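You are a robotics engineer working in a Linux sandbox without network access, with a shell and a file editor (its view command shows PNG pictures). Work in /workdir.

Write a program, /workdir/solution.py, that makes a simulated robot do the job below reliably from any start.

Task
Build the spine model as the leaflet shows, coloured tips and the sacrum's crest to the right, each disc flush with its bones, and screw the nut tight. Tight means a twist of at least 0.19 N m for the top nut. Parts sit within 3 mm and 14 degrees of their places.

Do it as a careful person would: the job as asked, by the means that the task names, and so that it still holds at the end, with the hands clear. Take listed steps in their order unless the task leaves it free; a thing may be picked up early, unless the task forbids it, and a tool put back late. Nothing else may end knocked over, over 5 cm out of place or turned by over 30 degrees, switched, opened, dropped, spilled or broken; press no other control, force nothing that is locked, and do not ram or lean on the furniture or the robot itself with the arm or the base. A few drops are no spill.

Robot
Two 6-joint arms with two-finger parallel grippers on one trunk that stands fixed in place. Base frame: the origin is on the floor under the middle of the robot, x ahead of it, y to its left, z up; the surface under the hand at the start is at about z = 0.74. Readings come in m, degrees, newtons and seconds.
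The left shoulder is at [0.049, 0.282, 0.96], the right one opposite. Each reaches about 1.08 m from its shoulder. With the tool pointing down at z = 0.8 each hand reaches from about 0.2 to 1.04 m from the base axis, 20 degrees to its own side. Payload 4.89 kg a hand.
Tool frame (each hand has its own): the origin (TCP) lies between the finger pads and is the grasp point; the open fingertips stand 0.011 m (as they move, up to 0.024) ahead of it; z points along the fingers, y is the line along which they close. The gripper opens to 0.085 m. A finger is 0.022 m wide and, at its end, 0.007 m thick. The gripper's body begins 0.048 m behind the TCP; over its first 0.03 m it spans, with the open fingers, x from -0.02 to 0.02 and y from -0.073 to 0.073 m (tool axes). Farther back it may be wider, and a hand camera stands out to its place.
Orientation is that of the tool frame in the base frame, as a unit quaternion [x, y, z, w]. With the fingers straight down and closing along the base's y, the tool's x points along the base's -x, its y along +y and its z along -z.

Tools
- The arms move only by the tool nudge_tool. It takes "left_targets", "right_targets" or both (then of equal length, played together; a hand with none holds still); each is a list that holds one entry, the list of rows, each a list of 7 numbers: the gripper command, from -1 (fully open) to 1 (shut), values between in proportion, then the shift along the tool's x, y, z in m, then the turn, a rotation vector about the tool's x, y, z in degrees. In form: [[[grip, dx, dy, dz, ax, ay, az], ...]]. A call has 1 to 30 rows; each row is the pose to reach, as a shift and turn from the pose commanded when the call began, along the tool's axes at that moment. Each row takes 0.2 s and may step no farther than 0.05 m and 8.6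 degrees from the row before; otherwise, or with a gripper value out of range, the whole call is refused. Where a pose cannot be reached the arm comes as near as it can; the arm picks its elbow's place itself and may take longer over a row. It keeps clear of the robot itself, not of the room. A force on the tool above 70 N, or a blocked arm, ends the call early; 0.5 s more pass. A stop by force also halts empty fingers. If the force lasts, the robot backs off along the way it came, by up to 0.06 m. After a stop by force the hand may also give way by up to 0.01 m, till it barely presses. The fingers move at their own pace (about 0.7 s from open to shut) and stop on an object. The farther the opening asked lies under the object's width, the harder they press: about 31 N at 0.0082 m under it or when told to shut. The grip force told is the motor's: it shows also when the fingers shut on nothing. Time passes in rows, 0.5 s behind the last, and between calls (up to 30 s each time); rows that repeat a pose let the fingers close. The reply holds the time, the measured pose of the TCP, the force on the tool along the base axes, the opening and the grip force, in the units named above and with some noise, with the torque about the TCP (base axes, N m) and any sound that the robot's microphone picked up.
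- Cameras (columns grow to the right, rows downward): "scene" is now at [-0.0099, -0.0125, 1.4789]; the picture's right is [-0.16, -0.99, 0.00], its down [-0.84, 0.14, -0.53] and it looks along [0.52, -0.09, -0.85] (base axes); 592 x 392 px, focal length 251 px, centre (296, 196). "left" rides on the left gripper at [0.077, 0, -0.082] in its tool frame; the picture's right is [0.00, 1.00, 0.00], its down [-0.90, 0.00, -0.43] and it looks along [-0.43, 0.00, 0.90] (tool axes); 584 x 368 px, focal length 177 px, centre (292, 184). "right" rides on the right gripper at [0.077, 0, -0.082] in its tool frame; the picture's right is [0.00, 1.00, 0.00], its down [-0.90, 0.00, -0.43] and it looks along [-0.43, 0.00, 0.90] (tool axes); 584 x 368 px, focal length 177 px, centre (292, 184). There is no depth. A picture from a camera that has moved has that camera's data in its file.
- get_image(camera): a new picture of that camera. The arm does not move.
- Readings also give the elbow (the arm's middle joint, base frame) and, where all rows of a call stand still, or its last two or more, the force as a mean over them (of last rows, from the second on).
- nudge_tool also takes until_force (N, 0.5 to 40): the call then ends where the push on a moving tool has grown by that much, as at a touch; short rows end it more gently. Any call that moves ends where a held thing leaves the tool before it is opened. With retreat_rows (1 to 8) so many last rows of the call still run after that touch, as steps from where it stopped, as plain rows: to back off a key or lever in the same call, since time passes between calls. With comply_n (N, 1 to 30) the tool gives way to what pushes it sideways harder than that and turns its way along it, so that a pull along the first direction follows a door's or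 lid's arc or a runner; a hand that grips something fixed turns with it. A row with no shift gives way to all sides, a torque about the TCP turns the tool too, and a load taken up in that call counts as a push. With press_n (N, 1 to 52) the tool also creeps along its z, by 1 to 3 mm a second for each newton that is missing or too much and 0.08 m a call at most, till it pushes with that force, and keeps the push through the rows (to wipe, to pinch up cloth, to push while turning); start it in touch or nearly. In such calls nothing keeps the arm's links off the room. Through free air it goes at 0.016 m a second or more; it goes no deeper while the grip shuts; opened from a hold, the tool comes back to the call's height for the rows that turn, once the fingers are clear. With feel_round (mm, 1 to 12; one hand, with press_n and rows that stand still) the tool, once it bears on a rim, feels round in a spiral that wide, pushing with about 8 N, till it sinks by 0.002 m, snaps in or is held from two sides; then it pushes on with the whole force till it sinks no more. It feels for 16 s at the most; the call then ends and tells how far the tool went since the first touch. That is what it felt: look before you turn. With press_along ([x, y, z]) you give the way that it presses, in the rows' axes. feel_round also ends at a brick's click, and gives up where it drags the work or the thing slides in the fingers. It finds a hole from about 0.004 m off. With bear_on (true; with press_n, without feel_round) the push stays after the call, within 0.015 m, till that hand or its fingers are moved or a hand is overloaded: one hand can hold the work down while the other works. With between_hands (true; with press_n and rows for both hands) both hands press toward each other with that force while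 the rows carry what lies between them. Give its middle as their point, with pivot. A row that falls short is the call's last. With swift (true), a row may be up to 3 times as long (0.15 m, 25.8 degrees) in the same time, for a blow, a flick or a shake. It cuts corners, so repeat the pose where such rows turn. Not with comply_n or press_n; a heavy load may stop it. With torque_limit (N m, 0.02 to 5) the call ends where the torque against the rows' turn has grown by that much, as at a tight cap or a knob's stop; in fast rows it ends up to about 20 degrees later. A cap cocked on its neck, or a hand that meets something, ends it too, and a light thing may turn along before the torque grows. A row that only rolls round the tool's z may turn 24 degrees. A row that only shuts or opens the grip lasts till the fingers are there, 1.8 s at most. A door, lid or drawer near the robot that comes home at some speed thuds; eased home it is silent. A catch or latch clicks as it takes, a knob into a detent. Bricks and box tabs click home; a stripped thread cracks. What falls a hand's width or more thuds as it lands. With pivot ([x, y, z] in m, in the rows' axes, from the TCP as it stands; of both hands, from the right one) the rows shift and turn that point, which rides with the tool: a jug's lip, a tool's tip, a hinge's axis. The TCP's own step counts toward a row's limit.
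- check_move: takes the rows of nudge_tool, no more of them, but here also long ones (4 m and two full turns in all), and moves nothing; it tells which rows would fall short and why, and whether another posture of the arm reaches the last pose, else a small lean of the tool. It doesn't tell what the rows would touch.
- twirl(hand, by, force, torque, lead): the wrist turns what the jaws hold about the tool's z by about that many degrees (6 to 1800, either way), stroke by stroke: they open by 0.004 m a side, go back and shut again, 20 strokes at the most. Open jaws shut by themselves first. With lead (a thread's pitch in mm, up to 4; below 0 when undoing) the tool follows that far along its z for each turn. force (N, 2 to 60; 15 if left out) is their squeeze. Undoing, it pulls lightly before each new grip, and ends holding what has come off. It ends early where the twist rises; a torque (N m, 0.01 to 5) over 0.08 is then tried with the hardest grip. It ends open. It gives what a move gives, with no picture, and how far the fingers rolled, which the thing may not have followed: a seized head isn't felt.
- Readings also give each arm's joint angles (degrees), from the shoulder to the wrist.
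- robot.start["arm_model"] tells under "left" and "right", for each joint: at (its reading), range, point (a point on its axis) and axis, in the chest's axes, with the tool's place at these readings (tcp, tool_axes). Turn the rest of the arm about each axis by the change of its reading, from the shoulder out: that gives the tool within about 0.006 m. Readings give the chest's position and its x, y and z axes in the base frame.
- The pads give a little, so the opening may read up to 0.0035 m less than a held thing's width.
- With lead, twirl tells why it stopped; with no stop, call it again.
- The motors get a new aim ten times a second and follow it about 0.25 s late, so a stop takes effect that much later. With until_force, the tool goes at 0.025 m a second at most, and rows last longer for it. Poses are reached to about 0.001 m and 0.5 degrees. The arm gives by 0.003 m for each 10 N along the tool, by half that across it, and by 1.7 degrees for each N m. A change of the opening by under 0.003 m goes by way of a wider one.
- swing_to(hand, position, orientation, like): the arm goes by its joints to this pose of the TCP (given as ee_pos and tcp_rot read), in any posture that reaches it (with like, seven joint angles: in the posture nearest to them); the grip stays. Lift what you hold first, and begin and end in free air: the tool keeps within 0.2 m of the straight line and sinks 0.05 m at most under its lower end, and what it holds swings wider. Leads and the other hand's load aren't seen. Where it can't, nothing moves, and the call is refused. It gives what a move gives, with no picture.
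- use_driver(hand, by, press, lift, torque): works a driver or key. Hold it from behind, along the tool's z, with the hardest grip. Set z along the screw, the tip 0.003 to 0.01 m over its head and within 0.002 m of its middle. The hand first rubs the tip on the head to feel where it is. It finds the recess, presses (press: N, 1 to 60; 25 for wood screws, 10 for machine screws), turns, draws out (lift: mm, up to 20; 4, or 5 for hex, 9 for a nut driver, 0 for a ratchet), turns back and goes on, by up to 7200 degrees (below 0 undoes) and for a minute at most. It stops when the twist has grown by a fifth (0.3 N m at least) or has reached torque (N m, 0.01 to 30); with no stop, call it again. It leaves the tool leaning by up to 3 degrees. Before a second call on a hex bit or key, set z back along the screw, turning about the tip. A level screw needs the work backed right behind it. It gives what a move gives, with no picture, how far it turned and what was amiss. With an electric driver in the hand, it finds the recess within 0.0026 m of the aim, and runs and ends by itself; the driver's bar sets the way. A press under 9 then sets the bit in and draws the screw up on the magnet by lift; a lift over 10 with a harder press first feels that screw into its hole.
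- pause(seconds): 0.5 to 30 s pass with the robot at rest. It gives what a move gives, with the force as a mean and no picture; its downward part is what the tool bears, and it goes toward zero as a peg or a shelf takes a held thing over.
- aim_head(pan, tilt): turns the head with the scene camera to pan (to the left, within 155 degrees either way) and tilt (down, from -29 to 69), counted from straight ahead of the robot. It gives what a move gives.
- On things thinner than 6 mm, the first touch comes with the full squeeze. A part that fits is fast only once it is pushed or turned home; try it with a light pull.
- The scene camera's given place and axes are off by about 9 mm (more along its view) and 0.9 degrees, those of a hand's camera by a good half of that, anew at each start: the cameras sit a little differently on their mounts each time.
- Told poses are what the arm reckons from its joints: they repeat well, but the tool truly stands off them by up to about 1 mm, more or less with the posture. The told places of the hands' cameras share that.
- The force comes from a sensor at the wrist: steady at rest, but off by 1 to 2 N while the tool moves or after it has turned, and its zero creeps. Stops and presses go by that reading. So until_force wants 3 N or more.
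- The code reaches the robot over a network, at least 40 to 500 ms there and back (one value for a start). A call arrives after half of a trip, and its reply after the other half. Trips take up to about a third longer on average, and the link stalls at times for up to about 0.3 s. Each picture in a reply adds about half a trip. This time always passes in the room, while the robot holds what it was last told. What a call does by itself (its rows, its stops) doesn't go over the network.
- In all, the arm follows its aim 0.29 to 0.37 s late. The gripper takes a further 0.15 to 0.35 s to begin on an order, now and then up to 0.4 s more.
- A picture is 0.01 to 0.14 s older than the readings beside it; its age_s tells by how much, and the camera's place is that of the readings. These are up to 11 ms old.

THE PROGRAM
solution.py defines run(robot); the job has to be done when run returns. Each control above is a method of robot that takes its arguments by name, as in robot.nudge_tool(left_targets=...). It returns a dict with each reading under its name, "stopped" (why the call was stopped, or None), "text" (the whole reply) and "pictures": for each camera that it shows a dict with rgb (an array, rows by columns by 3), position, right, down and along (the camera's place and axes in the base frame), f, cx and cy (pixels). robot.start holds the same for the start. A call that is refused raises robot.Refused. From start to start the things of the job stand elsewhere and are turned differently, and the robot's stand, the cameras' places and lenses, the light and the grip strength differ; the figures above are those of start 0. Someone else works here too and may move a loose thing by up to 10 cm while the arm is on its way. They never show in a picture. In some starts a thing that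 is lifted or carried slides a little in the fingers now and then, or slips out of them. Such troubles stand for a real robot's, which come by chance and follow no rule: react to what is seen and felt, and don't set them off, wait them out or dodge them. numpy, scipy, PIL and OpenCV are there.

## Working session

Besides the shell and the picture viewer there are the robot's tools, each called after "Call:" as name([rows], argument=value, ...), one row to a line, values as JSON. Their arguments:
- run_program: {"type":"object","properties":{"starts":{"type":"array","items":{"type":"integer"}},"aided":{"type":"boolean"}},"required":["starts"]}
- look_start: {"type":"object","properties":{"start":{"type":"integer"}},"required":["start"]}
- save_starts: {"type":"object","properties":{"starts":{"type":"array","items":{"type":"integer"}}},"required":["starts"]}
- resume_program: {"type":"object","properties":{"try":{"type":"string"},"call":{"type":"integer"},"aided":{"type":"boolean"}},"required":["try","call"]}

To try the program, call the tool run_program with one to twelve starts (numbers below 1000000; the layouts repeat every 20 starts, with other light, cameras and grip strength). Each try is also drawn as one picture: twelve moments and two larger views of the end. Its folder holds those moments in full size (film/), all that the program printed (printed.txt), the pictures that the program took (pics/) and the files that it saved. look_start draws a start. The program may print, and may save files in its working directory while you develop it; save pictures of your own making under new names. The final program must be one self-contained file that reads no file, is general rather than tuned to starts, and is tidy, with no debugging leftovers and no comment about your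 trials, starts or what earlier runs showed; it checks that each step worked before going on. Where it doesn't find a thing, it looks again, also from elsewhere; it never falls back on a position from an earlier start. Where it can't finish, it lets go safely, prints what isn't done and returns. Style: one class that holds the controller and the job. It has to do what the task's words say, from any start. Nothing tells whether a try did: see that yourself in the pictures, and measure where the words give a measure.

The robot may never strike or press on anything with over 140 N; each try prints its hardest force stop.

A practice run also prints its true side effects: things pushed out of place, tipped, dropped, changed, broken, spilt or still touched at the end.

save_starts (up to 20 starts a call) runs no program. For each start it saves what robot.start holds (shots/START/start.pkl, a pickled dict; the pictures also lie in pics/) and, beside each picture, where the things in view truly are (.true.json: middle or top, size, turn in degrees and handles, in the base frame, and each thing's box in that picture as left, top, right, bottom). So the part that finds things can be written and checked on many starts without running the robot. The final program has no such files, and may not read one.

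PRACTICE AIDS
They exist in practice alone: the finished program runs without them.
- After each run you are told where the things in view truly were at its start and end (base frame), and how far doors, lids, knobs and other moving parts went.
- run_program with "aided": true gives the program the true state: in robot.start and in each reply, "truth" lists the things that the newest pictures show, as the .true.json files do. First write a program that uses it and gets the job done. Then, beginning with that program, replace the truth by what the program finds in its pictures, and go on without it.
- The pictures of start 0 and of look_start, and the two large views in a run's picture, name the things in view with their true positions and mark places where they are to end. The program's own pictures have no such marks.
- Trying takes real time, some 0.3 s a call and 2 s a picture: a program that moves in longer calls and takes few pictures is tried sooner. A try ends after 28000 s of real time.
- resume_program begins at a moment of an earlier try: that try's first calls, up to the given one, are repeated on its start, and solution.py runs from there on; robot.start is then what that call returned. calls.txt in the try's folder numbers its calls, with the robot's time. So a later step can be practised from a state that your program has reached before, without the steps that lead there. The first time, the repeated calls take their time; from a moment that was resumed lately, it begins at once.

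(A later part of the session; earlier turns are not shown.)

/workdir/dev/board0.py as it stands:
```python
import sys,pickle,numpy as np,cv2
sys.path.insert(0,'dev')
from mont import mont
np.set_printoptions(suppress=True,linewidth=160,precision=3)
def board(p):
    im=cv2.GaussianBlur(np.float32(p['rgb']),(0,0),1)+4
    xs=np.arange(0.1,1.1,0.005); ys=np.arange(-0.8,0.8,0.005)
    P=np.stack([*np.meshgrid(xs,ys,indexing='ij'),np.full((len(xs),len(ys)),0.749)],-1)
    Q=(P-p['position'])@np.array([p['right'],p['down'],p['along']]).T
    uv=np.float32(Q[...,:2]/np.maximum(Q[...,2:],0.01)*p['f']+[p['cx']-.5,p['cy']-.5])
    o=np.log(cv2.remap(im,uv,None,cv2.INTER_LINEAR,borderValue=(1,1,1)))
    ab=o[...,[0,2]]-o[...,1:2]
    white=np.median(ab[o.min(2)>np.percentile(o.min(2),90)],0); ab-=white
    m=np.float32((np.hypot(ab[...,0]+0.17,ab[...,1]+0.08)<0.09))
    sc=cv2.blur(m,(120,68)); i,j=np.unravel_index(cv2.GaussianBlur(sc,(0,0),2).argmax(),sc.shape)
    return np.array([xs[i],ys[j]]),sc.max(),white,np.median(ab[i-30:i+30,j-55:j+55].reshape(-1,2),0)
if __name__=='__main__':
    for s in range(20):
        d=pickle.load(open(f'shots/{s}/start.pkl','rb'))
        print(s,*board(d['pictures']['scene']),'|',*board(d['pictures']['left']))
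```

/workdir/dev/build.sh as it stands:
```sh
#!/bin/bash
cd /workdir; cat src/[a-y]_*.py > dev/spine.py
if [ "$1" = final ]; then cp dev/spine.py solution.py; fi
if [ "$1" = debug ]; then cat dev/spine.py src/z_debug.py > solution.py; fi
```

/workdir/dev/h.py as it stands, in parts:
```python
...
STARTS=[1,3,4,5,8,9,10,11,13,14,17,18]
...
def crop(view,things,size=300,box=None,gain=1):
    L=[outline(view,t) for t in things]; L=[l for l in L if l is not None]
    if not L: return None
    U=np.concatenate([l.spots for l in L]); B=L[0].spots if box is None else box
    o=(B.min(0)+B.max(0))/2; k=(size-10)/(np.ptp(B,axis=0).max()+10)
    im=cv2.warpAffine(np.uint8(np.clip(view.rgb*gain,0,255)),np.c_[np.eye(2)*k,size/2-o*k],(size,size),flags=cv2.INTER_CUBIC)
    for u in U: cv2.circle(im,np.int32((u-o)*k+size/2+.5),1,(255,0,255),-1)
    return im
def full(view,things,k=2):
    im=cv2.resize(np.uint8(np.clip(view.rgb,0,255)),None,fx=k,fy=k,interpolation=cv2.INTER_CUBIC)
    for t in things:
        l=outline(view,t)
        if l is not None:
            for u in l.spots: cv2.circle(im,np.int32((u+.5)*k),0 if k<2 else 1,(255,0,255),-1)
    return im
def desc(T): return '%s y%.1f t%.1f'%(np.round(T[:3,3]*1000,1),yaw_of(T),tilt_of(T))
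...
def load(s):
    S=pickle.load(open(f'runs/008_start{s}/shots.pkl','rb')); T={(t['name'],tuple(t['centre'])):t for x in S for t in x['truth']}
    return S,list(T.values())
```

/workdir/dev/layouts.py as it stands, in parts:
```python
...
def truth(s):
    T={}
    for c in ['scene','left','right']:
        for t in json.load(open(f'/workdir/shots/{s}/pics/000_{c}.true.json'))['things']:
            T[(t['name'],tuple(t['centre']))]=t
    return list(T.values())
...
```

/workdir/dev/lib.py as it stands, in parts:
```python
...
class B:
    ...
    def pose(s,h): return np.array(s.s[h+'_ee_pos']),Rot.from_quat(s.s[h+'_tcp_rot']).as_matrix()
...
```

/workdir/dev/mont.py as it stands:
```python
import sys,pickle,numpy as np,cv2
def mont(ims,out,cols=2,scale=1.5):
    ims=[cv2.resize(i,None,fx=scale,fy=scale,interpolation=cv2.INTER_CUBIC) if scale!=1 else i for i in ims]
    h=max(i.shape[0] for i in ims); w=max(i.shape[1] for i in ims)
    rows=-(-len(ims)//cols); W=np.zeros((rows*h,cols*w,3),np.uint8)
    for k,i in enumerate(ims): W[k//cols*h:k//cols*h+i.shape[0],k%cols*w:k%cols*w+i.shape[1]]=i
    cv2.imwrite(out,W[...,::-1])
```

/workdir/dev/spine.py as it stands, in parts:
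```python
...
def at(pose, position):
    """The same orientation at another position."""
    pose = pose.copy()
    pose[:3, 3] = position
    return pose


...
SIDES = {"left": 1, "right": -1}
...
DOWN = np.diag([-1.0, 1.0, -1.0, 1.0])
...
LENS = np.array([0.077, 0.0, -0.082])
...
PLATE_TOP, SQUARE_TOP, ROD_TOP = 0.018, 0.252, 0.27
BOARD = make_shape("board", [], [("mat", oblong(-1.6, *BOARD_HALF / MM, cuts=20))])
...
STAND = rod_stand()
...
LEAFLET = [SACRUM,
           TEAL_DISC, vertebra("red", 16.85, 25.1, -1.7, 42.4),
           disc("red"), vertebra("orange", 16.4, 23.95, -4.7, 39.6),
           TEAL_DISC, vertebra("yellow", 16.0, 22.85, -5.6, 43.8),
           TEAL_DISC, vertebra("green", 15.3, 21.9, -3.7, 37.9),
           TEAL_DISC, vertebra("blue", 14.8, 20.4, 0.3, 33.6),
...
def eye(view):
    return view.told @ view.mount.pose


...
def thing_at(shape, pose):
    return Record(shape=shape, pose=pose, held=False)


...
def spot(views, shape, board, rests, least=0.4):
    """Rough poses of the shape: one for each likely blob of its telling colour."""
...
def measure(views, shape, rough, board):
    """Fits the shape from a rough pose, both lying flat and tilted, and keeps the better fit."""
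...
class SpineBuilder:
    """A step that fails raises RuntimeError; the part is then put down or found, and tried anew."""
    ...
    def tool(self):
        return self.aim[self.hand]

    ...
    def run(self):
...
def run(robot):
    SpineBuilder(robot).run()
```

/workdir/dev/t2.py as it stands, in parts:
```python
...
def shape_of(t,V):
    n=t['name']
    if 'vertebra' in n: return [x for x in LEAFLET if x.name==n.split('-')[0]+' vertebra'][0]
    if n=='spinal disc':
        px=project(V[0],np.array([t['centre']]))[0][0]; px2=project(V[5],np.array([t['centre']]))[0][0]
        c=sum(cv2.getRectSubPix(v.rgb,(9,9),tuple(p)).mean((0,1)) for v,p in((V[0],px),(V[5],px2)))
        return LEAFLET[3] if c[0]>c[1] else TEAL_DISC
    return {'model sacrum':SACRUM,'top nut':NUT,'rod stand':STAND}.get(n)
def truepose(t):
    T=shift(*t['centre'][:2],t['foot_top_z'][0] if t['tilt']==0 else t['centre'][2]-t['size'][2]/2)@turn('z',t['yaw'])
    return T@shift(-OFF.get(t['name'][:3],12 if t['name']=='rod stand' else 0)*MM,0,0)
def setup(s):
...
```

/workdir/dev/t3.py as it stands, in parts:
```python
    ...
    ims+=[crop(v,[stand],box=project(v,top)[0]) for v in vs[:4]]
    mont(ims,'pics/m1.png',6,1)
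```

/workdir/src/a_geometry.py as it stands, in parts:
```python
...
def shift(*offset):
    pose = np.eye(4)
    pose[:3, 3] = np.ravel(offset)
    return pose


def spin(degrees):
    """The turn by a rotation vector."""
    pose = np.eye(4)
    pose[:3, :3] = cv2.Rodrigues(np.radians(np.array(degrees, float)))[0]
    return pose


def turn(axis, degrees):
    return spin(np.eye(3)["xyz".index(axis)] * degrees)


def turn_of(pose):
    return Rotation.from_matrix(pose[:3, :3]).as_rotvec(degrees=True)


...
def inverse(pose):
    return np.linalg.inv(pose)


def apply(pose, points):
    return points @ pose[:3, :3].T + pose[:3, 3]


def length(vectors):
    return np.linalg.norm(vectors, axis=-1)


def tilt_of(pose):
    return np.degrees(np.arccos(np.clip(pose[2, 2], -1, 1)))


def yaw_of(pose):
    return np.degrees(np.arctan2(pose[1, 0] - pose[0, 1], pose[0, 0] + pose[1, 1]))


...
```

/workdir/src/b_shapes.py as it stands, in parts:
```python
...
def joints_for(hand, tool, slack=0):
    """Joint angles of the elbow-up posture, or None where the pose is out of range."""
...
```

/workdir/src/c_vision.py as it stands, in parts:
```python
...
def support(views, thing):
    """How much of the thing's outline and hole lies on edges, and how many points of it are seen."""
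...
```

```bash
cd /workdir && cat > dev/mklay.py <<'E'
from t2 import *
from layouts import truth
L={}
for s in range(20):
    if s in STARTS:
        V,th,board,mounts=setup(s); S,T=load(s); out=[(t.shape.name,truepose(t.truth)) for t in th]
        for tr in T:
            sh=shape_of(tr,V)
            if sh and tr['tilt']:
                r=min(spot(V,sh,board,[np.eye(4)]),key=lambda r:length(r[:2,3]-tr['centre'][:2])); out.append((sh.name,measure(V,sh,r,board).pose))
    else:
        T=truth(s); out=[]; nd=0
        for t in T:
            if t['name']=='spinal disc': nd+=1; out.append(('red disc' if nd==2 else 'teal disc',truepose(t)))
            elif shape_of(t,None): out.append((shape_of(t,None).name,truepose(t)))
        if not any(n=='stand' for n,_ in out):
            k=[t['centre'] for t in T if t['name']=='kneading disc' and round(t['centre'][0]*1000)%50==38]; g=[t['centre'] for t in T if t['name']=='idler gear']
            c=np.array(k[0][:2])+[-0.023,0.4] if k else np.array(g[0][:2])+[-0.13,0.385]
            out.append(('stand',shift(*c,.749)@turn('z',-90)@shift(-.012,0,0)))
    lf=[t for t in T if t['name']=='spine leaflet']; st=dict(out)['stand']
    lf=shift(*lf[0]['centre'][:2],.74)@turn('z',lf[0]['yaw']+90) if lf else shift(st[0,3]+.32,st[1,3],.74)
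    L[s]=(out,lf@shift(-.0965,0,0)@turn('y',25)); print(s,len(out),end='; ')
pickle.dump(L,open('dev/lay.pkl','wb'))
E
python dev/mklay.py; cat > dev/mock.py <<'E'
from h import *
import colorsys,traceback
LAY=pickle.load(open('/workdir/dev/lay.pkl','rb')); SH={x.name:x for x in LEAFLET+[STAND]}
COL={k:tuple(255*c for c in colorsys.hsv_to_rgb(h/360,s,v)) for k,(h,s,v) in dict(mat=(150,.145,.4),teal=(188,.42,.55),bone=(44,.19,.65),brass=(44,.75,.55),red=(3,.65,.6),orange=(27,.7,.6),yellow=(51,.7,.7),green=(131,.5,.6),blue=(220,.65,.55),white=(0,0,.7),any=(0,0,.25),hole=(0,0,.05)).items()}
class Mock:
    class Refused(Exception): pass
    def __init__(s,lay,seed=0,jig=0):
        s.rng=np.random.default_rng(seed); out,s.leaf=LAY[lay]; s.th=[thing_at(SH[n],T.copy()) for n,T in out]
        s.stand=[t for t in s.th if t.shape is STAND][0]; s.board=shift(s.stand.pose[:3,3]+[.02,-.012,0])
        need=list(LEAFLET)
        for t in s.th:
            if t.shape in need: need.remove(t.shape)
        for sh in need: t=thing_at(sh,np.eye(4)); s.scatter(t); s.th.append(t)
        if jig:
            for t in s.th:
                if t is not s.stand: s.scatter(t)
        s.T={h:at(DOWN,[.55,.3*k,1.05]) for h,k in SIDES.items()}; s.w=dict.fromkeys(SIDES,.085); s.t=0; s.held=None; s.top=PLATE_TOP; s.log=[]; s.npic=s.ncall=0
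        s.dots=np.c_[np.zeros(900),s.rng.uniform(-.2,.2,900),s.rng.uniform(0,.29,900)]; s.start=s.state(); s.hook=None
    def scatter(s,t,rest=np.eye(4)):
        P=cKDTree(np.concatenate([apply(o.pose,o.shape.skin) for o in s.th if o is not t])[:,:2])
        while 1:
            t.pose=s.board@shift(s.rng.uniform(-.16,.16),s.rng.uniform(-.29,.29),-apply(rest,t.shape.vertices)[:,2].min())@turn('z',s.rng.uniform(0,360))@rest
            if P.query(apply(t.pose,t.shape.skin)[:,:2])[0].min()>.008: return
    def state(s,stop=None):
        s.ncall+=1; s.t+=.3; d=dict(stopped=stop,text='',t=s.t,heard=None)
        for h in SIDES: d.update({h+'_ee_pos':s.T[h][:3,3],h+'_tcp_rot':Rotation.from_matrix(s.T[h][:3,:3]).as_quat(),h+'_grip_width':s.w[h],h+'_joint angles':np.insert(joints_for(h,s.T[h],5),2,0),h+'_ft_force':[0,0,0],h+'_moment':[0,0,0]})
        return d
    def pause(s,seconds): s.t+=seconds; return s.state()
    def check_move(s,**k): s.t+=.3; return dict(text='ok')
    def aim_head(s,**k): return s.state()
    def twirl(s,hand,**k):
        s.grip(hand,.034); s.t+=100; d=s.state('the twist at the wrist rose to the torque asked for'); d['fingers rolled']=0; return d
    def grip(s,h,w):
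        if s.held and s.held[0]==h:
            if w>s.w[h]:
                t=s.held[1]; s.held=None; r=inverse(s.stand.pose)@t.pose; s.w[h]=w
                if length(r[:2,3])<.004:
                    s.log.append('%s%s:%.0f/%.0f'%(h[0].upper(),t.shape.name[:3],tilt_of(s.T[h]@DOWN),(r[2,3]-s.top)*1000)); t.pose=s.stand.pose@shift(0,0,s.top)@turn('z',90*round(yaw_of(r)/90)); s.top+=t.shape.height
                else: s.log.append('(put)')
            return
        if w<s.w[h]:
            for t in s.th:
                q=apply(inverse(s.T[h])@t.pose,np.r_[t.shape.skin,t.shape.vertices]); q=q[(abs(q[:,0])<.011)&(q[:,2]<.021)&(q[:,2]>-.015)&(abs(q[:,1])<s.w[h]/2)]
                if len(q) and np.ptp(q[:,1])>w: s.w[h]=np.ptp(q[:,1]); s.held=[h,t,inverse(s.T[h])@t.pose]; return
        s.w[h]=w
    def nudge_tool(s,until_force=None,**k):
        (key,[rows]),=[(a,b) for a,b in k.items() if 'targets' in a]; h=key.split('_')[0]; T0=s.T[h]; prev=np.zeros(6); assert len(rows)<=30
        for r in np.array(rows):
            if length(r[1:4]-prev[:3])>.05 or length(turn_of(inverse(spin(prev[3:]))@spin(r[4:])))>(24 if abs(r[4:6]).max()<1e-6 else 8.6) or abs(r[0])>1: raise AssertionError(('row',r,prev))
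            prev=r[1:]; s.T[h]=T0@at(spin(r[4:]),r[1:4]); s.t+=.2; assert joints_for(h,s.T[h],5) is not None
            if s.held and s.held[0]==h: s.held[1].pose=s.T[h]@s.held[2]
            s.grip(h,(1-r[0])*.0425)
            if s.hook and s.hook(s,h): return s.state('left the tool')
        s.t+=.5; return s.state()
    def get_image(s,camera):
        s.npic+=1; s.t+=.5
        if camera=='scene': T=shift(0,0,1.48); T[:3,:3]=np.array([[0,-1,0],[-.83,0,-.558],[.558,0,-.83]]).T; f=251
        else: C=shift(LENS); C[:3,:3]=np.array([[0,1,0],[-.9029,0,-.43],[-.43,0,.9029]]).T; T=s.T[camera]@C; f=177
        K=2; im=np.full((368*K,584*K,3),170,np.uint8); Ti=inverse(T)
        def pr(P): Q=apply(Ti,P); Q=Q[Q[:,2]>.01]; return np.int32(((Q[:,:2]/Q[:,2:]*f+[292,184])*K-.5)*16)
        def poly(P,c):
            u=pr(P)
            if len(u)>2: cv2.fillConvexPoly(im,cv2.convexHull(u),c,shift=4)
        poly(apply(s.board,BOARD.vertices),COL['mat'])
        for u in pr(apply(s.leaf,s.dots)): cv2.circle(im,u,50,(60,60,60),-1,shift=4)
        D=[]
        for t in s.th:
            P=apply(t.pose,t.shape.vertices); d0=length(P.mean(0)-T[:3,3])
            for p in sum(t.shape.layers,[]): D.append((9 if p.colour=='white' else length(P[p.index]-T[:3,3]).max() if t is s.stand else d0+.001*length(P[p.index].mean(0)-T[:3,3]),P[p.index],COL[p.colour]))
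            for p in t.shape.marks:
                a,b,c=P[p.index[:3]]
                if np.cross(b-a,c-a)@(T[:3,3]-a)>0: D.append((8 if t is s.stand else d0,P[p.index],COL[p.colour]))
        for _,P,c in sorted(D,key=lambda d:-d[0]): poly(P,c)
        im=cv2.GaussianBlur(cv2.resize(im,(584,368),interpolation=cv2.INTER_AREA),(0,0),.5)
        return dict(pictures={camera:dict(rgb=im,position=T[:3,3],right=T[:3,0],down=T[:3,1],along=T[:3,2],f=f,cx=292,cy=184)})
if __name__=='__main__':
    for lay in map(int,sys.argv[1:]):
        m=Mock(lay%20,lay,lay>=20); t0=time.time(); print('---',lay)
        try: sp.run(m)
        except Exception: traceback.print_exc(limit=-4)
        print(*m.log,'| sim %.0f cpu %.0f pics %d calls %d'%(m.t,time.time()-t0,m.npic,m.ncall),flush=True)
E
OMP_NUM_THREADS=1 timeout 500 python dev/mock.py 0
```

```text
0 13; 1 13; 2 13; 3 13; 4 13; 5 13; 6 13; 7 13; 8 13; 9 13; 10 13; 11 13; 12 13; 13 13; 14 13; 15 13; 16 13; 17 13; 18 13; 19 13; --- 0
Trying again: the stand is not where it was.
Trying again: the stand is not where it was.
Trying again: the stand is not where it was.
The spine model is built and its nut is tight.
(put) Lsac:48/-0 Ltea:48/-1 (put) (put) Rred:51/-1 Rred:48/-1 (put) (put) Rora:51/-1 Rtea:48/5 Ryel:25/-1 Rtea:48/-1 (put) Rgre:21/-0 Ltea:0/6 Rblu:1/-0 (put) Rtop:0/-1 | sim 1059 cpu 57 pics 136 calls 514
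```

```bash
cd /workdir && cat > src/z_debug.py <<'E'


import pickle, time, traceback
class Recorder:
    def __init__(s, robot):
        s.r = robot; s.Refused = robot.Refused; s.start = robot.start; s.f = open('rec.pkl', 'wb'); s.put('start', {}, robot.start)
    def put(s, name, kw, out):
        out = dict(out)
        out['pictures'] = {c: {**p, 'rgb': cv2.imencode('.png', p['rgb'])[1]} for c, p in out.get('pictures', {}).items()}
        who = [f.name for f in traceback.extract_stack() if f.filename == __file__]
        pickle.dump((name, kw, out, who), s.f); s.f.flush()
    def __getattr__(s, name):
        def call(**kw):
            try: out = getattr(s.r, name)(**kw)
            except s.r.Refused as e:
                s.put(name, kw, {'refused': str(e)}); raise
            s.put(name, kw, out); return out
        return call
def run(robot):
    try: SpineBuilder(Recorder(robot)).run()
    except Exception: print(traceback.format_exc()[-900:])
E
cat > dev/replay.py <<'E'
"replay.py RUN [-v]: runs the run's own program on its recorded replies, and logs"
from h import *
import types,traceback
def records(run):
    R=[]
    with open(f'/workdir/runs/{run}/rec.pkl','rb') as f:
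        while 1:
            try: R.append(pickle.load(f))
            except Exception: return R
def decode(out): return {**out,'pictures':{c:{**p,'rgb':cv2.imdecode(p['rgb'],1)} for c,p in out.get('pictures',{}).items()}}
def calls(run,a=0,b=None,only=False):
    for i,(n,kw,o,who) in list(enumerate(records(run)))[a:b]:
        h=kw.get('hand') or kw.get('camera') or next((k.split('_')[0] for k in kw if 'targets' in k),None) or locals().get('h') or 'left'
        if only and not(o.get('stopped') or o.get('heard') or 'refused' in o or 'fall short' in o.get('text','')): continue
        w='>'.join(x for x in who if x not in('run','build','call','put','follow','advance','__init__'))
        if 't' in o and h!='scene': print(i,o['t'],h[0],w,np.round(np.array(o[h+'_ee_pos'])*1000,1),'F',o[h+'_ft_force'],'w',o[h+'_grip_width'],(o['stopped'] or '')[:110],o.get('heard') or '',o.get('fingers rolled',''))
        else: print(i,n,w,o.get('refused') or (o['text'][:150] if 'fall' in o['text'] else ''))
if __name__=='__main__':
    calls(sys.argv[1],*map(int,sys.argv[2:4]),only=len(sys.argv)==2)
E
dev/build.sh debug
```

```text
(no output)
```

Call:
run_program(starts=[0,9], aided=true)

```text
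start 0: the program ran to its end; ended at 171 s after 178 calls; force stops 0; side effects: none; picture: runs/009_start0/film.png
truly, at the start (base frame, m): model sacrum middle [0.587, -0.004, 0.779], turned -90.0 degrees; spinal disc middle [0.371, -0.045, 0.754], turned -163.0 degrees; red-tipped vertebra middle [0.351, -0.328, 0.764], turned -170.0 degrees; spinal disc middle [0.558, -0.206, 0.754], turned -123.0 degrees; orange-tipped vertebra middle [0.491, 0.149, 0.764], turned 104.0 degrees; spinal disc middle [0.434, -0.197, 0.754], turned 50.0 degrees; yellow-tipped vertebra middle [0.6, -0.308, 0.764], turned -90.0 degrees; spinal disc middle [0.457, 0.058, 0.754], turned -94.0 degrees; green-tipped vertebra middle [0.339, 0.141, 0.764], turned 75.0 degrees; spinal disc middle [0.621, 0.216, 0.754], turned 139.0 degrees; blue-tipped vertebra middle [0.49, -0.314, 0.764], turned -90.0 degrees; top nut middle [0.583, -0.116, 0.756], turned -169.0 degrees; idler gear middle [0.595, -0.46, 0.75], turned -90.0 degrees; drive gear middle [0.6, -0.55, 0.761], turned -90.0 degrees; machine leaflet middle [0.769, -0.66, 0.873], turned -90.0 degrees; kneading disc middle [0.488, -0.475, 0.751], turned -90.0 degrees
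truly, at the end (base frame, m): model sacrum middle [0.587, -0.004, 0.779], turned -90.0 degrees; spinal disc middle [0.371, -0.045, 0.754], turned -163.0 degrees; red-tipped vertebra middle [0.351, -0.328, 0.764], turned -170.0 degrees; spinal disc middle [0.558, -0.206, 0.754], turned -123.0 degrees; orange-tipped vertebra middle [0.491, 0.149, 0.764], turned 104.0 degrees; spinal disc middle [0.434, -0.197, 0.754], turned 50.0 degrees; yellow-tipped vertebra middle [0.6, -0.308, 0.764], turned -90.0 degrees; spinal disc middle [0.457, 0.058, 0.754], turned -94.0 degrees; green-tipped vertebra middle [0.339, 0.141, 0.764], turned 75.0 degrees; spinal disc middle [0.621, 0.216, 0.754], turned 139.0 degrees; blue-tipped vertebra middle [0.49, -0.314, 0.764], turned -90.0 degrees; top nut middle [0.583, -0.116, 0.756], turned -169.0 degrees; massage knob middle [0.341, -0.63, 0.753], turned 90.0 degrees; massage knob middle [0.341, -0.57, 0.753], turned 90.0 degrees; massage knob middle [0.341, -0.69, 0.753], turned 90.0 degrees; machine housing middle [0.461, -0.66, 0.765], turned -90.0 degrees
Trying again: no clear way for the arm.
Trying again: no clear way for the arm.
Trying again: no clear way for the arm.
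Trying again: no clear way for the arm.
Trying again: no clear way for the arm.
Trying again: no clear way for the arm.
Trying again: no clear way for the arm.
Trying again: no clear way for the arm.
Trying again: no clear way for the arm.
Not done, as the sacrum could not be fitted. Still to fit: sacrum, teal disc, red vertebra, red disc, orange vertebra, teal disc, yellow vertebra, teal disc, green vertebra, teal disc, blue vertebra, top nut.

start 9: the program ran to its end; ended at 650 s after 610 calls; force stops 0; side effects: none; picture: runs/009_start9/film.png
truly, at the start (base frame, m): model sacrum middle [0.612, 0.014, 0.779], turned 100.0 degrees; spinal disc middle [0.349, -0.048, 0.754], turned 48.0 degrees; red-tipped vertebra middle [0.362, -0.38, 0.764], turned 102.0 degrees; spinal disc middle [0.484, -0.265, 0.754], turned 151.0 degrees; orange-tipped vertebra middle [0.497, 0.177, 0.764], turned 25.0 degrees; spinal disc middle [0.415, -0.26, 0.754], turned -80.0 degrees; yellow-tipped vertebra middle [0.6, -0.358, 0.764], turned -90.0 degrees; spinal disc middle [0.465, 0.0, 0.754], turned -60.0 degrees; green-tipped vertebra middle [0.345, 0.17, 0.767], turned -117.0 degrees; spinal disc middle [0.597, 0.19, 0.75], turned -73.0 degrees; blue-tipped vertebra middle [0.49, -0.364, 0.764], turned -90.0 degrees; top nut middle [0.584, -0.211, 0.756], turned 46.0 degrees; idler gear middle [0.595, -0.51, 0.75], turned -90.0 degrees; spine leaflet middle [0.804, -0.161, 0.873], turned -93.0 degrees; rod stand middle [0.465, -0.125, 0.884], turned -90.0 degrees; kneading disc middle [0.488, -0.525, 0.751], turned -90.0 degrees
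truly, at the end (base frame, m): model sacrum middle [0.464, -0.12, 0.797], turned -89.0 degrees; spinal disc middle [0.463, -0.112, 0.852], turned 92.0 degrees; red-tipped vertebra middle [0.354, -0.304, 0.764], turned 90.0 degrees; spinal disc middle [0.484, -0.265, 0.754], turned 151.0 degrees; orange-tipped vertebra middle [0.497, 0.177, 0.764], turned 25.0 degrees; spinal disc middle [0.464, -0.111, 0.862], turned -89.0 degrees; yellow-tipped vertebra middle [0.6, -0.358, 0.764], turned -90.0 degrees; spinal disc middle [0.463, -0.112, 0.832], turned -86.0 degrees; green-tipped vertebra middle [0.345, 0.17, 0.767], turned -117.0 degrees; spinal disc middle [0.464, -0.112, 0.842], turned 94.0 degrees; blue-tipped vertebra middle [0.49, -0.364, 0.764], turned -90.0 degrees; top nut middle [0.584, -0.211, 0.756], turned 46.0 degrees; massage knob middle [0.341, -0.62, 0.753], turned 90.0 degrees; massage knob middle [0.341, -0.68, 0.753], turned 90.0 degrees; kneading disc middle [0.37, -0.525, 0.751], turned -90.0 degrees; machine housing middle [0.461, -0.71, 0.765], turned -90.0 degrees
Trying again: the teal disc is not seen on its seat.
Trying again: the teal disc is not seen on its seat.
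Trying again: the teal disc is not seen on its seat.
Trying again: no clear way for the arm.
Trying again: no clear way for the arm.
Trying again: no clear way for the arm.
Trying again: no clear way for the arm.
Trying again: no clear way for the arm.
Trying again: no clear way for the arm.
Trying again: no clear way for the arm.
Trying again: no clear way for the arm.
Trying again: no clear way for the arm.
Not done, as the red vertebra could not be fitted. Still to fit: red vertebra, red disc, orange vertebra, teal disc, yellow vertebra, teal disc, green vertebra, teal disc, blue vertebra, top nut.
```

```bash
cd /workdir; python dev/replay.py 009_start0 | head -8; python dev/replay.py 009_start9 | head -30;  python dev/replay.py 009_start9 58 150 | grep -v "get_image\|check_move"
```

```text
58 check_move pick_up>travel>reaches left hand would fall short: row 14, 15, 16, 17, 18, 19, 20, 21 (row 14: joint 6 at its end (1 is at the shoulder); short by 0.003 m and 123.0 degrees;
59 check_move pick_up>travel>reaches left hand would fall short: row 14, 15, 16, 17, 18, 19, 20, 21 (row 14: joint 6 at its end (1 is at the shoulder); short by 0.003 m and 123.0 degrees;
60 check_move pick_up>travel>reaches left hand would fall short: row 14, 15, 16, 17, 18, 19, 20, 21 (row 14: joint 6 at its end (1 is at the shoulder); short by 0.003 m and 123.0 degrees;
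61 check_move pick_up>travel>reaches left hand would fall short: row 14, 15, 16, 17, 18, 19, 20, 21 (row 14: joint 6 at its end (1 is at the shoulder); short by 0.003 m and 123.0 degrees;
62 check_move pick_up>travel>reaches left hand would fall short: row 15, 16, 17, 18, 19, 20, 21, 22 (row 15: joint 6 at its end (1 is at the shoulder); short by 0.003 m and 123.0 degrees;
63 check_move pick_up>travel>reaches left hand would fall short: row 15, 16, 17, 18, 19, 20, 21, 22 (row 15: joint 6 at its end (1 is at the shoulder); short by 0.003 m and 123.0 degrees;
64 check_move pick_up>travel>reaches left hand would fall short: row 15, 16, 17, 18, 19, 20, 21, 22, 23, 24 (row 15: joint 6 at its end (1 is at the shoulder); short by 0.002 m and 131.0 
65 check_move pick_up>travel>reaches left hand would fall short: row 15, 16, 17, 18, 19, 20, 21, 22, 23, 24 (row 15: joint 6 at its end (1 is at the shoulder); short by 0.003 m and 131.0 
140 186.0 l thread>glide [ 467.9 -119.5 1062.7] F [-0.2, 0.2, -1.0] w 0.0489 stopped in row 6 (left hand): the force on the tool changed by as much as was asked; the commanded pose now li  
157 204.3 l thread>glide [ 468.6 -121.  1045.5] F [-0.2, -2.0, 0.9] w 0.0489 stopped in row 11 (left hand): the force on the tool changed by as much as was asked; the commanded pose now l  
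174 223.8 l thread>glide [ 469.8 -122.  1037.6] F [-0.2, -1.4, -5.6] w 0.0483 stopped in row 12 (left hand): the force on the tool changed by as much as was asked; the commanded pose now l  
176 226.5 l thread>glide [ 469.4 -121.9 1032.8] F [-0.2, 1.6, -2.1] w 0.0481 stopped in row 4 (left hand): the force on the tool changed by as much as was asked; the commanded pose now li  
178 229.0 l thread>glide [ 469.1 -121.6 1025. ] F [-0.8, 1.7, -5.0] w 0.0481 stopped in row 4 (left hand): the force on the tool changed by as much as was asked; the commanded pose now li  
180 231.3 l thread>glide [ 469.2 -121.2 1025.3] F [-0.3, 2.3, -3.4] w 0.0481 stopped in row 3 (left hand): the force on the tool changed by as much as was asked; the commanded pose now li  
182 233.8 l thread>glide [ 469.2 -121.1 1017.9] F [-0.6, 0.0, -6.3] w 0.0481 stopped in row 4 (left hand): the force on the tool changed by as much as was asked; the commanded pose now li  
184 237.2 l thread>let_go>set_grip [ 469.1 -120.8 1018.7] F [0.6, -0.2, 0.3] w 0.0624  thud 
219 274.8 l thread>glide [ 470.5 -112.7 1042.1] F [0.4, 2.1, -0.5] w 0.0327 stopped in row 5 (left hand): the force on the tool changed by as much as was asked; the commanded pose now li  
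234 290.8 l thread>glide [ 471.1 -110.9 1026.3] F [0.5, 2.8, 0.7] w 0.0327 stopped in row 11 (left hand): the force on the tool changed by as much as was asked; the commanded pose now l  
298 378.8 l thread>glide [ 463.9 -100.9  860.9] F [-0.2, -0.1, 0.4] w 0.0459 stopped in row 13 (left hand): the force on the tool changed by as much as was asked; the commanded pose now l  
300 381.1 l thread>glide [ 463.8 -100.9  860.7] F [-0.1, 1.3, 0.8] w 0.0459 stopped in row 2 (left hand): the force on the tool changed by as much as was asked; the commanded pose now li  
302 383.5 l thread>glide [ 463.8 -100.9  860.5] F [-0.5, -0.5, 2.0] w 0.0459 stopped in row 2 (left hand): the force on the tool changed by as much as was asked; the commanded pose now li  
304 385.9 l thread>glide [ 463.7 -101.   860.5] F [-0.1, 0.0, 1.5] w 0.0459 stopped in row 2 (left hand): the force on the tool changed by as much as was asked; the commanded pose now li  
349 442.6 l thread>glide [ 462.6 -103.6  870.3] F [0.1, -0.7, 0.8] w 0.0459 stopped in row 12 (left hand): the force on the tool changed by as much as was asked; the commanded pose now l  
351 445.0 l thread>glide [ 462.4 -103.7  869.4] F [-0.1, 0.4, -0.2] w 0.0459 stopped in row 3 (left hand): the force on the tool changed by as much as was asked; the commanded pose now li  
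353 447.4 l thread>glide [ 462.4 -103.7  869. ] F [-0.9, 1.2, 1.0] w 0.0459 stopped in row 3 (left hand): the force on the tool changed by as much as was asked; the commanded pose now li  
355 449.8 l thread>glide [ 462.3 -103.7  868.9] F [0.1, -0.3, 1.1] w 0.0459 stopped in row 3 (left hand): the force on the tool changed by as much as was asked; the commanded pose now li  
427 537.6 r thread>glide [ 473.9 -109.7 1026. ] F [0.9, -1.0, -1.3] w 0.0327 stopped in row 11 (right hand): the force on the tool changed by as much as was asked; the commanded pose now   
450 567.4 r thread>glide [ 474.8 -109.8  881.3] F [-0.4, 0.4, -1.3] w 0.0332 stopped in row 10 (right hand): the force on the tool changed by as much as was asked; the commanded pose now   
452 569.8 r thread>glide [ 474.4 -109.1  879.7] F [-0.2, -0.2, 1.2] w 0.0332 stopped in row 3 (right hand): the force on the tool changed by as much as was asked; the commanded pose now l  
454 572.0 r thread>glide [ 474.5 -109.4  879.3] F [-0.5, 1.0, 0.1] w 0.0332 stopped in row 3 (right hand): the force on the tool changed by as much as was asked; the commanded pose now l  
456 574.3 r thread>glide [ 474.8 -109.4  879.2] F [-0.5, 0.0, 0.4] w 0.0332 stopped in row 3 (right hand): the force on the tool changed by as much as was asked; the commanded pose now l  
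480 check_move thread>line_up>travel>reaches right hand would fall short: row 25, 26, 27, 28 (row 25: joint 6 at its end (1 is at the shoulder); short by 0.003 m and 94.0 degrees; another posture
481 check_move thread>line_up>travel>reaches right hand would fall short: row 25, 26, 27, 28 (row 25: joint 6 at its end (1 is at the shoulder); short by 0.006 m and 93.0 degrees; another posture
482 check_move thread>line_up>travel>reaches right hand would fall short: row 15, 16 (row 15: joint 6 at its end (1 is at the shoulder); short by 0.004 m and 86.0 degrees; another posture of the 
483 check_move thread>line_up>travel>reaches right hand would fall short: row 15, 16 (row 15: joint 6 at its end (1 is at the shoulder); short by 0.01 m and 85.0 degrees; another posture of the a
484 check_move thread>line_up>travel>reaches right hand would fall short: row 15, 16 (row 15: joint 6 at its end (1 is at the shoulder); short by 0.003 m and 86.0 degrees; another posture of the 
485 check_move thread>line_up>travel>reaches right hand would fall short: row 15, 16 (row 15: joint 6 at its end (1 is at the shoulder); short by 0.009 m and 85.0 degrees; another posture of the 
486 check_move thread>line_up>travel>reaches right hand would fall short: row 16, 17 (row 16: joint 6 at its end (1 is at the shoulder); short by 0.002 m and 86.0 degrees; another posture of the 
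58 86.0 l find>look_round>look_from>travel [ 543.8   24.5 1083.8] F [-0.3, 1.0, 0.1] w 0.0853   
59 87.1 l find>look_round>look_from>look>rest [ 544.    24.3 1083.7] F [0.1, 0.8, 0.4] w 0.0853   
62 89.4 l find>look_round>look_from>travel [442.9  44.8 907.2] F [-0.1, 0.7, -0.4] w 0.0853   
63 90.5 l find>look_round>look_from>look>rest [442.9  44.8 907.1] F [-0.1, 1.0, -0.1] w 0.0853   
66 94.3 l find>look_round>look_from>travel [385.9 138.9 930.1] F [-0.3, -1.6, -3.6] w 0.0853   
67 95.4 l find>look_round>look_from>look>rest [385.9 138.9 930. ] F [-0.6, -1.5, -3.4] w 0.0853   
70 99.3 l find>look_round>look_from>travel [619.1  73.4 919.4] F [-0.4, 1.4, 0.4] w 0.0853   
71 100.4 l find>look_round>look_from>look>rest [618.9  73.4 919.5] F [-0.4, 1.1, 0.0] w 0.0853   
74 104.1 l find>look_round>look_from>travel [546.  200.  890.2] F [0.5, 3.0, 3.1] w 0.0853   
75 105.2 l find>look_round>look_from>look>rest [546.1 200.1 890.1] F [0.7, 2.6, 3.6] w 0.0853   
78 107.6 l find>look_round>look_from>travel [585.7  10.9 936.9] F [0.8, 4.4, 3.5] w 0.0853   
79 108.7 l find>look_round>look_from>look>rest [586.9  10.9 936.9] F [0.7, 3.2, 3.3] w 0.0853   
82 113.4 l find>look_round>use>park>travel [ 378.8  600.3 1118.2] F [-0.5, 0.1, 0.0] w 0.0853   
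84 116.1 r find>look_round>look_from>travel [ 543.6 -276.4 1073. ] F [-0.7, 0.5, 0.6] w 0.0853   
85 117.2 r find>look_round>look_from>look>rest [ 543.6 -276.3 1072.9] F [-0.4, 0.6, 0.5] w 0.0853   
88 119.5 r find>look_round>look_from>travel [ 442.3 -295.8  906.7] F [-0.3, 0.4, 0.9] w 0.0853   
89 120.6 r find>look_round>look_from>look>rest [ 442.2 -295.7  906.7] F [0.0, 0.4, 0.4] w 0.0853   
92 124.3 r find>look_round>look_from>travel [ 384.6 -390.   928.6] F [-4.4, -1.5, -0.3] w 0.0853   
93 125.4 r find>look_round>look_from>look>rest [ 384.7 -390.   928.6] F [-4.0, -2.0, -0.7] w 0.0853   
96 129.5 r find>look_round>look_from>travel [ 617.5 -326.2  919.9] F [-0.9, 1.0, -0.2] w 0.0853   
97 130.6 r find>look_round>look_from>look>rest [ 617.7 -325.8  919.9] F [-0.4, 1.1, 0.2] w 0.0853   
100 134.3 r find>look_round>look_from>travel [ 544.9 -451.5  889.4] F [3.4, 3.2, -0.4] w 0.0853   
101 135.4 r find>look_round>look_from>look>rest [ 544.9 -451.4  889.3] F [3.5, 2.9, 0.0] w 0.0853   
104 137.7 r find>look_round>look_from>travel [ 586.2 -262.6  937.1] F [3.7, 2.2, -0.8] w 0.0853   
105 138.8 r find>look_round>look_from>look>rest [ 586.2 -262.7  936.9] F [3.5, 2.1, -1.1] w 0.0853   
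108 143.7 r pick_up>use>park>travel [ 381.7 -600.5 1121. ] F [-0.8, 0.9, -0.1] w 0.0853   
110 148.6 l pick_up>travel [ 554.5  144.7 1022.6] F [-0.8, -2.3, -3.5] w 0.0705   
111 150.6 l pick_up>travel [606.5  10.7 994.3] F [-0.4, -1.5, -3.6] w 0.0705   
112 151.7 l pick_up>look>rest [606.5  10.7 994.5] F [-0.2, -1.7, -3.6] w 0.0705   
115 153.6 l pick_up>travel [606.5  10.1 864.6] F [0.0, -1.9, -2.9] w 0.0705   
116 154.7 l pick_up>look>rest [606.5  10.1 864.8] F [-0.4, -2.4, -2.7] w 0.0705   
118 157.2 l pick_up>glide [606.5  11.2 839.8] F [-0.3, -2.1, -3.0] w 0.0705   
119 159.9 l pick_up>glide [606.4  11.3 794.2] F [-0.2, 0.1, 0.5] w 0.0705   
120 162.1 l pick_up>set_grip [606.4  11.4 794.4] F [-0.3, 0.2, 0.5] w 0.05   
121 163.3 l pick_up>glide [606.4  11.5 809.2] F [-0.2, 0.6, -1.3] w 0.05   
122 164.7 l pick_up>glide [606.9  11.4 864.5] F [-0.4, -0.2, -1.6] w 0.05   
123 165.8 l look>rest [606.9  11.3 864.6] F [-0.4, -0.1, -1.3] w 0.05   
126 170.9 l thread>line_up>travel [ 516.9  -45.3 1050.5] F [-0.1, 2.9, 0.8] w 0.05   
127 173.0 l thread>line_up>travel [ 492.   -60.2 1101.1] F [0.4, 4.8, 2.9] w 0.05   
128 174.2 l thread>line_up>look>rest [ 492.1  -60.3 1100.9] F [0.6, 4.6, 2.6] w 0.05   
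130 175.8 l thread>line_up>glide [ 467.9 -119.8 1091.3] F [0.0, 4.5, 3.5] w 0.05   
131 176.7 l thread>line_up>glide [ 468.1 -119.9 1073.9] F [0.6, 4.7, 3.3] w 0.05   
132 177.8 l thread>line_up>look>rest [ 468.1 -119.9 1073.8] F [0.5, 5.0, 3.1] w 0.05   
134 179.0 l thread>line_up>settle>glide [ 467.1 -119.8 1070.6] F [1.0, 4.4, 3.4] w 0.05   
135 180.1 l thread>line_up>settle>rest [ 467.1 -119.8 1070.5] F [0.6, 4.5, 3.3] w 0.05   
136 181.1 l thread>line_up>settle>glide [ 468.2 -118.9 1071. ] F [0.9, 3.6, 3.4] w 0.05   
137 182.2 l thread>line_up>settle>rest [ 468.2 -119.  1070.9] F [0.9, 3.8, 3.5] w 0.05   
138 183.2 l thread>line_up>settle>glide [ 468.  -120.  1070.5] F [0.8, 4.3, 2.8] w 0.05   
139 184.3 l thread>line_up>settle>rest [ 468.  -120.  1070.6] F [0.8, 4.1, 2.7] w 0.05   
140 186.0 l thread>glide [ 467.9 -119.5 1062.7] F [-0.2, 0.2, -1.0] w 0.0489 stopped in row 6 (left hand): the force on the tool changed by as much as was asked; the commanded pose now li  
141 187.1 l thread>glide>rest [ 467.8 -119.8 1062.7] F [-0.4, 0.9, -0.9] w 0.0489   
142 188.7 l thread>glide [ 468.1 -118.7 1100. ] F [0.0, 1.1, -1.2] w 0.0489   
144 190.2 l thread>line_up>travel [ 493.4  -57.5 1101.3] F [-0.8, 0.2, -0.5] w 0.0489   
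145 191.3 l thread>line_up>look>rest [ 493.4  -57.6 1101.4] F [-0.9, 0.6, 0.2] w 0.0489   
147 192.9 l thread>line_up>glide [ 467.8 -119.5 1089. ] F [-0.7, 0.1, -1.1] w 0.0489   
148 193.9 l thread>line_up>glide [ 467.8 -119.6 1072.4] F [-0.2, 0.6, 0.0] w 0.0489   
149 195.0 l thread>line_up>look>rest [ 467.9 -119.7 1072.4] F [-0.5, 0.2, 0.1] w 0.0489   Traceback (most recent call last):
  File "/workdir/dev/replay.py", line 19, in <module>
    calls(sys.argv[1],*map(int,sys.argv[2:4]),only=len(sys.argv)==2)
    ~~~~~^^^^^^^^^^^^^^^^^^^^^^^^^^^^^^^^^^^^^^^^^^^^^^^^^^^^^^^^^^^
  File "/workdir/dev/replay.py", line 17, in calls
    else: print(i,n,w,o.get('refused') or (o['text'][:150] if 'fall' in o['text'] else ''))
          ~~~~~^^^^^^^^^^^^^^^^^^^^^^^^^^^^^^^^^^^^^^^^^^^^^^^^^^^^^^^^^^^^^^^^^^^^^^^^^^^^
BrokenPipeError: [Errno 32] Broken pipe
```

```bash
cd /workdir && cat >> dev/replay.py <<'E'
class End(BaseException): pass
class Player:
    class Refused(Exception): pass
    def __init__(s,run,stop=None): s.R=records(run); s.i=0; s.start=decode(s.R[0][2]); s.stop=stop or len(s.R); s.truth=[]
    def __getattr__(s,name):
        def call(**kw):
            s.i+=1
            if s.i>=s.stop: raise End
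            n,k,o,_=s.R[s.i]
            if n!=name: print('DIVERGED',s.i,n,name); raise End
            if 'refused' in o: raise s.Refused(o['refused'])
            if n=='get_image': s.truth=o.get('truth',[])
            return decode(o)
        return call
def replay(run,stop=None,own=True,hook=None):
    "returns the builder and {call: snapshot at each picture}"
    m=types.ModuleType('m'); m.__file__='m'
    if own: exec(open(f'/workdir/runs/{run}/solution.py').read().split('\nimport pickle')[0],m.__dict__)
    else: m=sp
    p=Player(run,stop); b=m.SpineBuilder(p); shots={}; vo=b.view_of
    def view_of(c,pic):
        v=vo(c,pic); v.call=p.i; v.truth=p.truth; v.hand=c; v.who=[x for x in p.R[p.i][3] if x not in('run','build','call','put','advance','look')]
        cp=lambda t:t and Record(**{k:x for k,x in vars(t).items()})
        v.load=cp(b.load); v.stand=cp(b.stand); v.stack=[cp(t) for t in b.stack]; v.loose=[cp(t) for t in b.loose]; shots[p.i]=v; return v
    b.view_of=view_of
    if hook: hook(m,b,p)
    try: b.run()
    except End: pass
    return m,b,shots
def where(v,name,near=None):
    T=[t for t in v.truth if name in t['name']]
    if near is not None: T=sorted(T,key=lambda t:length(t['centre']-near))[:1]
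    return [(t['centre'],t['yaw'],t['tilt']) for t in T]
E
cat > /tmp/a.py <<'E'
import sys; sys.path.insert(0,'/workdir/dev')
from replay import *
def hook(m,b,p):
    me=m.measure
    def measure(V,sh,r,bd):
        t=me(V,sh,r,bd)
        if p.i<120: print(p.i,sh.name,'%.2f'%t.score,desc(t.pose))
        return t
    m.measure=measure
    cl=b.check_load
    def check_load(V):
        T0=b.load.pose; cl(V); d=inverse(T0)@b.load.pose; W=V[-1].tool@b.load.pose
        if p.i<250: print(p.i,'load',d[:3,3]*1000,turn_of(d),'%.2f'%m.support(V,b.load)[0],apply(W,b.load.shape.boxes[0].mean(0))*1000,where(V[-1],'',W[:3,3]+UP*b.load.shape.height/2),desc(b.stand.pose))
    b.check_load=check_load
m,b,S=replay('009_start9',260,hook=hook)
ims=[]
for i,v in S.items():
    if i>120 and v.load and len(ims)<10 and i not in(146,163): ims.append(crop(v,[v.load,v.stand]))
    if v.who==['thread']: print(i); ims.append(crop(v,[m.thing_at(m.LEAFLET[len(v.stack)],v.stand.pose@shift(0,0,.018+.06*len(v.stack)))]))
mont(ims,'pics/m1.png',6,1)
E
python /tmp/a.py
```

```text
56 stand 0.39 [ 460.5 -113.7  748.9] y-90.0 t0.6
56 stand 0.16 [696.5 109.8 748.9] y7.7 t0.0
56 stand 0.24 [705.1 -89.7 748.9] y11.9 t0.1
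56 sacrum 0.78 [614.4   4.3 748.7] y100.3 t0.0
56 teal disc 0.83 [465.3  -0.9 748.9] y119.1 t0.0
56 teal disc 0.86 [349.  -48.7 748.9] y-132.4 t0.0
56 teal disc 0.83 [ 414.9 -260.7  748.9] y99.4 t0.0
56 teal disc 0.77 [598.3 187.4 745.5] y-75.1 t15.6
56 red vertebra 0.83 [ 365.7 -402.8  748.9] y101.8 t0.0
56 red disc 0.85 [ 484.1 -265.8  749. ] y153.5 t0.0
56 orange vertebra 0.83 [480.8 168.3 749. ] y24.8 t0.0
56 yellow vertebra 0.80 [ 599.8 -340.8  748.9] y-89.9 t0.0
56 green vertebra 0.77 [354.8 181.8 746.5] y-116.4 t17.8
56 blue vertebra 0.84 [ 489.8 -340.7  749. ] y-90.2 t0.0
56 top nut 0.80 [ 584.3 -212.   748.9] y-107.1 t0.0
56 sacrum 0.78 [614.5   4.4 748.7] y100.2 t0.0
56 teal disc 0.86 [349.1 -48.6 748.9] y-132.3 t0.0
56 teal disc 0.83 [465.3  -0.8 748.9] y118.8 t0.0
56 teal disc 0.83 [ 415.  -260.7  748.8] y99.5 t0.0
56 teal disc 0.78 [598.4 187.3 745.9] y-73.8 t15.7
56 red vertebra 0.84 [ 365.8 -402.7  748.8] y101.8 t0.0
56 red disc 0.85 [ 484.  -265.8  748.9] y153.6 t0.0
56 orange vertebra 0.84 [481.  168.3 749. ] y24.7 t0.0
56 yellow vertebra 0.80 [ 599.7 -340.8  748.9] y-89.9 t0.0
56 green vertebra 0.78 [354.9 181.8 746.8] y-116.4 t17.7
56 blue vertebra 0.85 [ 489.8 -340.7  748.9] y-90.2 t0.0
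56 top nut 0.81 [ 584.2 -212.1  748.9] y-112.3 t0.0
117 sacrum 0.81 [614.4   4.6 748.7] y100.2 t0.0
124 load [-0.901 -1.321 -0.721] [-1.219 -0.901 -0.786] 0.82 [614.243  11.419 848.067] [([0.613, 0.013, 0.849], 100.0, 0)] [ 457.  -112.9  748.9] y-89.5 t0.0
129 load [ 1.02  -1.267  0.148] [-1.066  0.249  0.361] 0.80 [ 484.485  -60.082 1084.365] [([0.485, -0.06, 1.086], -89.0, 1)] [ 460.2 -112.1  748.9] y-86.7 t0.0
133 load [ 0.072  0.179 -0.046] [-0.172 -0.046 -0.075] 0.77 [ 461.037 -120.16  1057.094] [([0.462, -0.12, 1.059], -87.0, 2)] [ 460.2 -112.1  748.9] y-86.7 t0.0
146 load [-1.717  0.539  1.297] [ 0.875  2.147 -0.585] 0.79 [ 486.304  -57.259 1085.679] [([0.487, -0.056, 1.088], -87.0, 4)] [ 460.1 -112.9  748.9] y-86.5 t0.0
150 load [-0.437  0.145  0.152] [ 0.079  0.338 -0.001] 0.76 [ 460.699 -119.688 1056.874] [([0.462, -0.119, 1.059], -86.0, 3)] [ 460.1 -112.9  748.9] y-86.5 t0.0
163 load [ 0.234  2.809 -0.189] [ 3.265  0.393 -0.944] 0.78 [ 531.503  -49.527 1082.351] [([0.532, -0.048, 1.084], -84.0, 5)] [ 461.9 -114.8  748.9] y-89.0 t0.0
167 load [-0.548 -0.345  0.479] [0.035 0.309 0.04 ] 0.83 [ 462.732 -122.275 1057.009] [([0.463, -0.121, 1.059], -85.0, 2)] [ 461.9 -114.8  748.9] y-89.0 t0.0
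204 load [-1.073 -0.293 -0.514] [0.913 0.038 3.008] 0.67 [466.608  -2.388 823.369] [([0.466, -0.001, 0.824], -60.0, 0)] [ 461.9 -114.8  748.9] y-89.0 t0.0
208 load [ 0.168 -0.466  0.55 ] [-1.09  -1.034 -2.649] 0.73 [ 494.073  -54.856 1058.896] [([0.494, -0.054, 1.059], -90.0, 1)] [ 461.4 -114.7  748.9] y-90.8 t0.0
212 load [ 0.009  0.157 -0.897] [ 0.484 -1.088  1.12 ] 0.71 [ 461.228 -115.104 1031.677] [([0.461, -0.114, 1.032], -89.0, 1)] [ 461.4 -114.7  748.9] y-90.8 t0.0
225 load [ 0.454 -0.089  0.594] [-0.026 -0.168 -1.053] 0.69 [ 493.862  -56.044 1056.918] [([0.494, -0.055, 1.057], -90.0, 2)] [ 462.1 -113.8  748.9] y-89.6 t0.0
229 load [-0.017  0.176 -0.763] [ 1.237 -1.545  1.232] 0.74 [ 462.024 -113.347 1031.868] [([0.462, -0.112, 1.033], -88.0, 3)] [ 462.1 -113.8  748.9] y-89.6 t0.0
240 load [-0.247 -0.652  0.49 ] [-2.821  1.196 -1.684] 0.78 [ 539.64   -50.888 1054.645] [([0.539, -0.05, 1.055], -85.0, 5)] [ 463.1 -113.   748.9] y-87.9 t0.1
244 load [ 0.056  0.719 -0.014] [ 1.248 -1.022  1.971] 0.74 [ 462.727 -112.743 1031.225] [([0.463, -0.112, 1.032], -82.0, 2)] [ 463.1 -113.   748.9] y-87.9 t0.1
Trying again: the teal disc is not seen on its seat.
188
258
```

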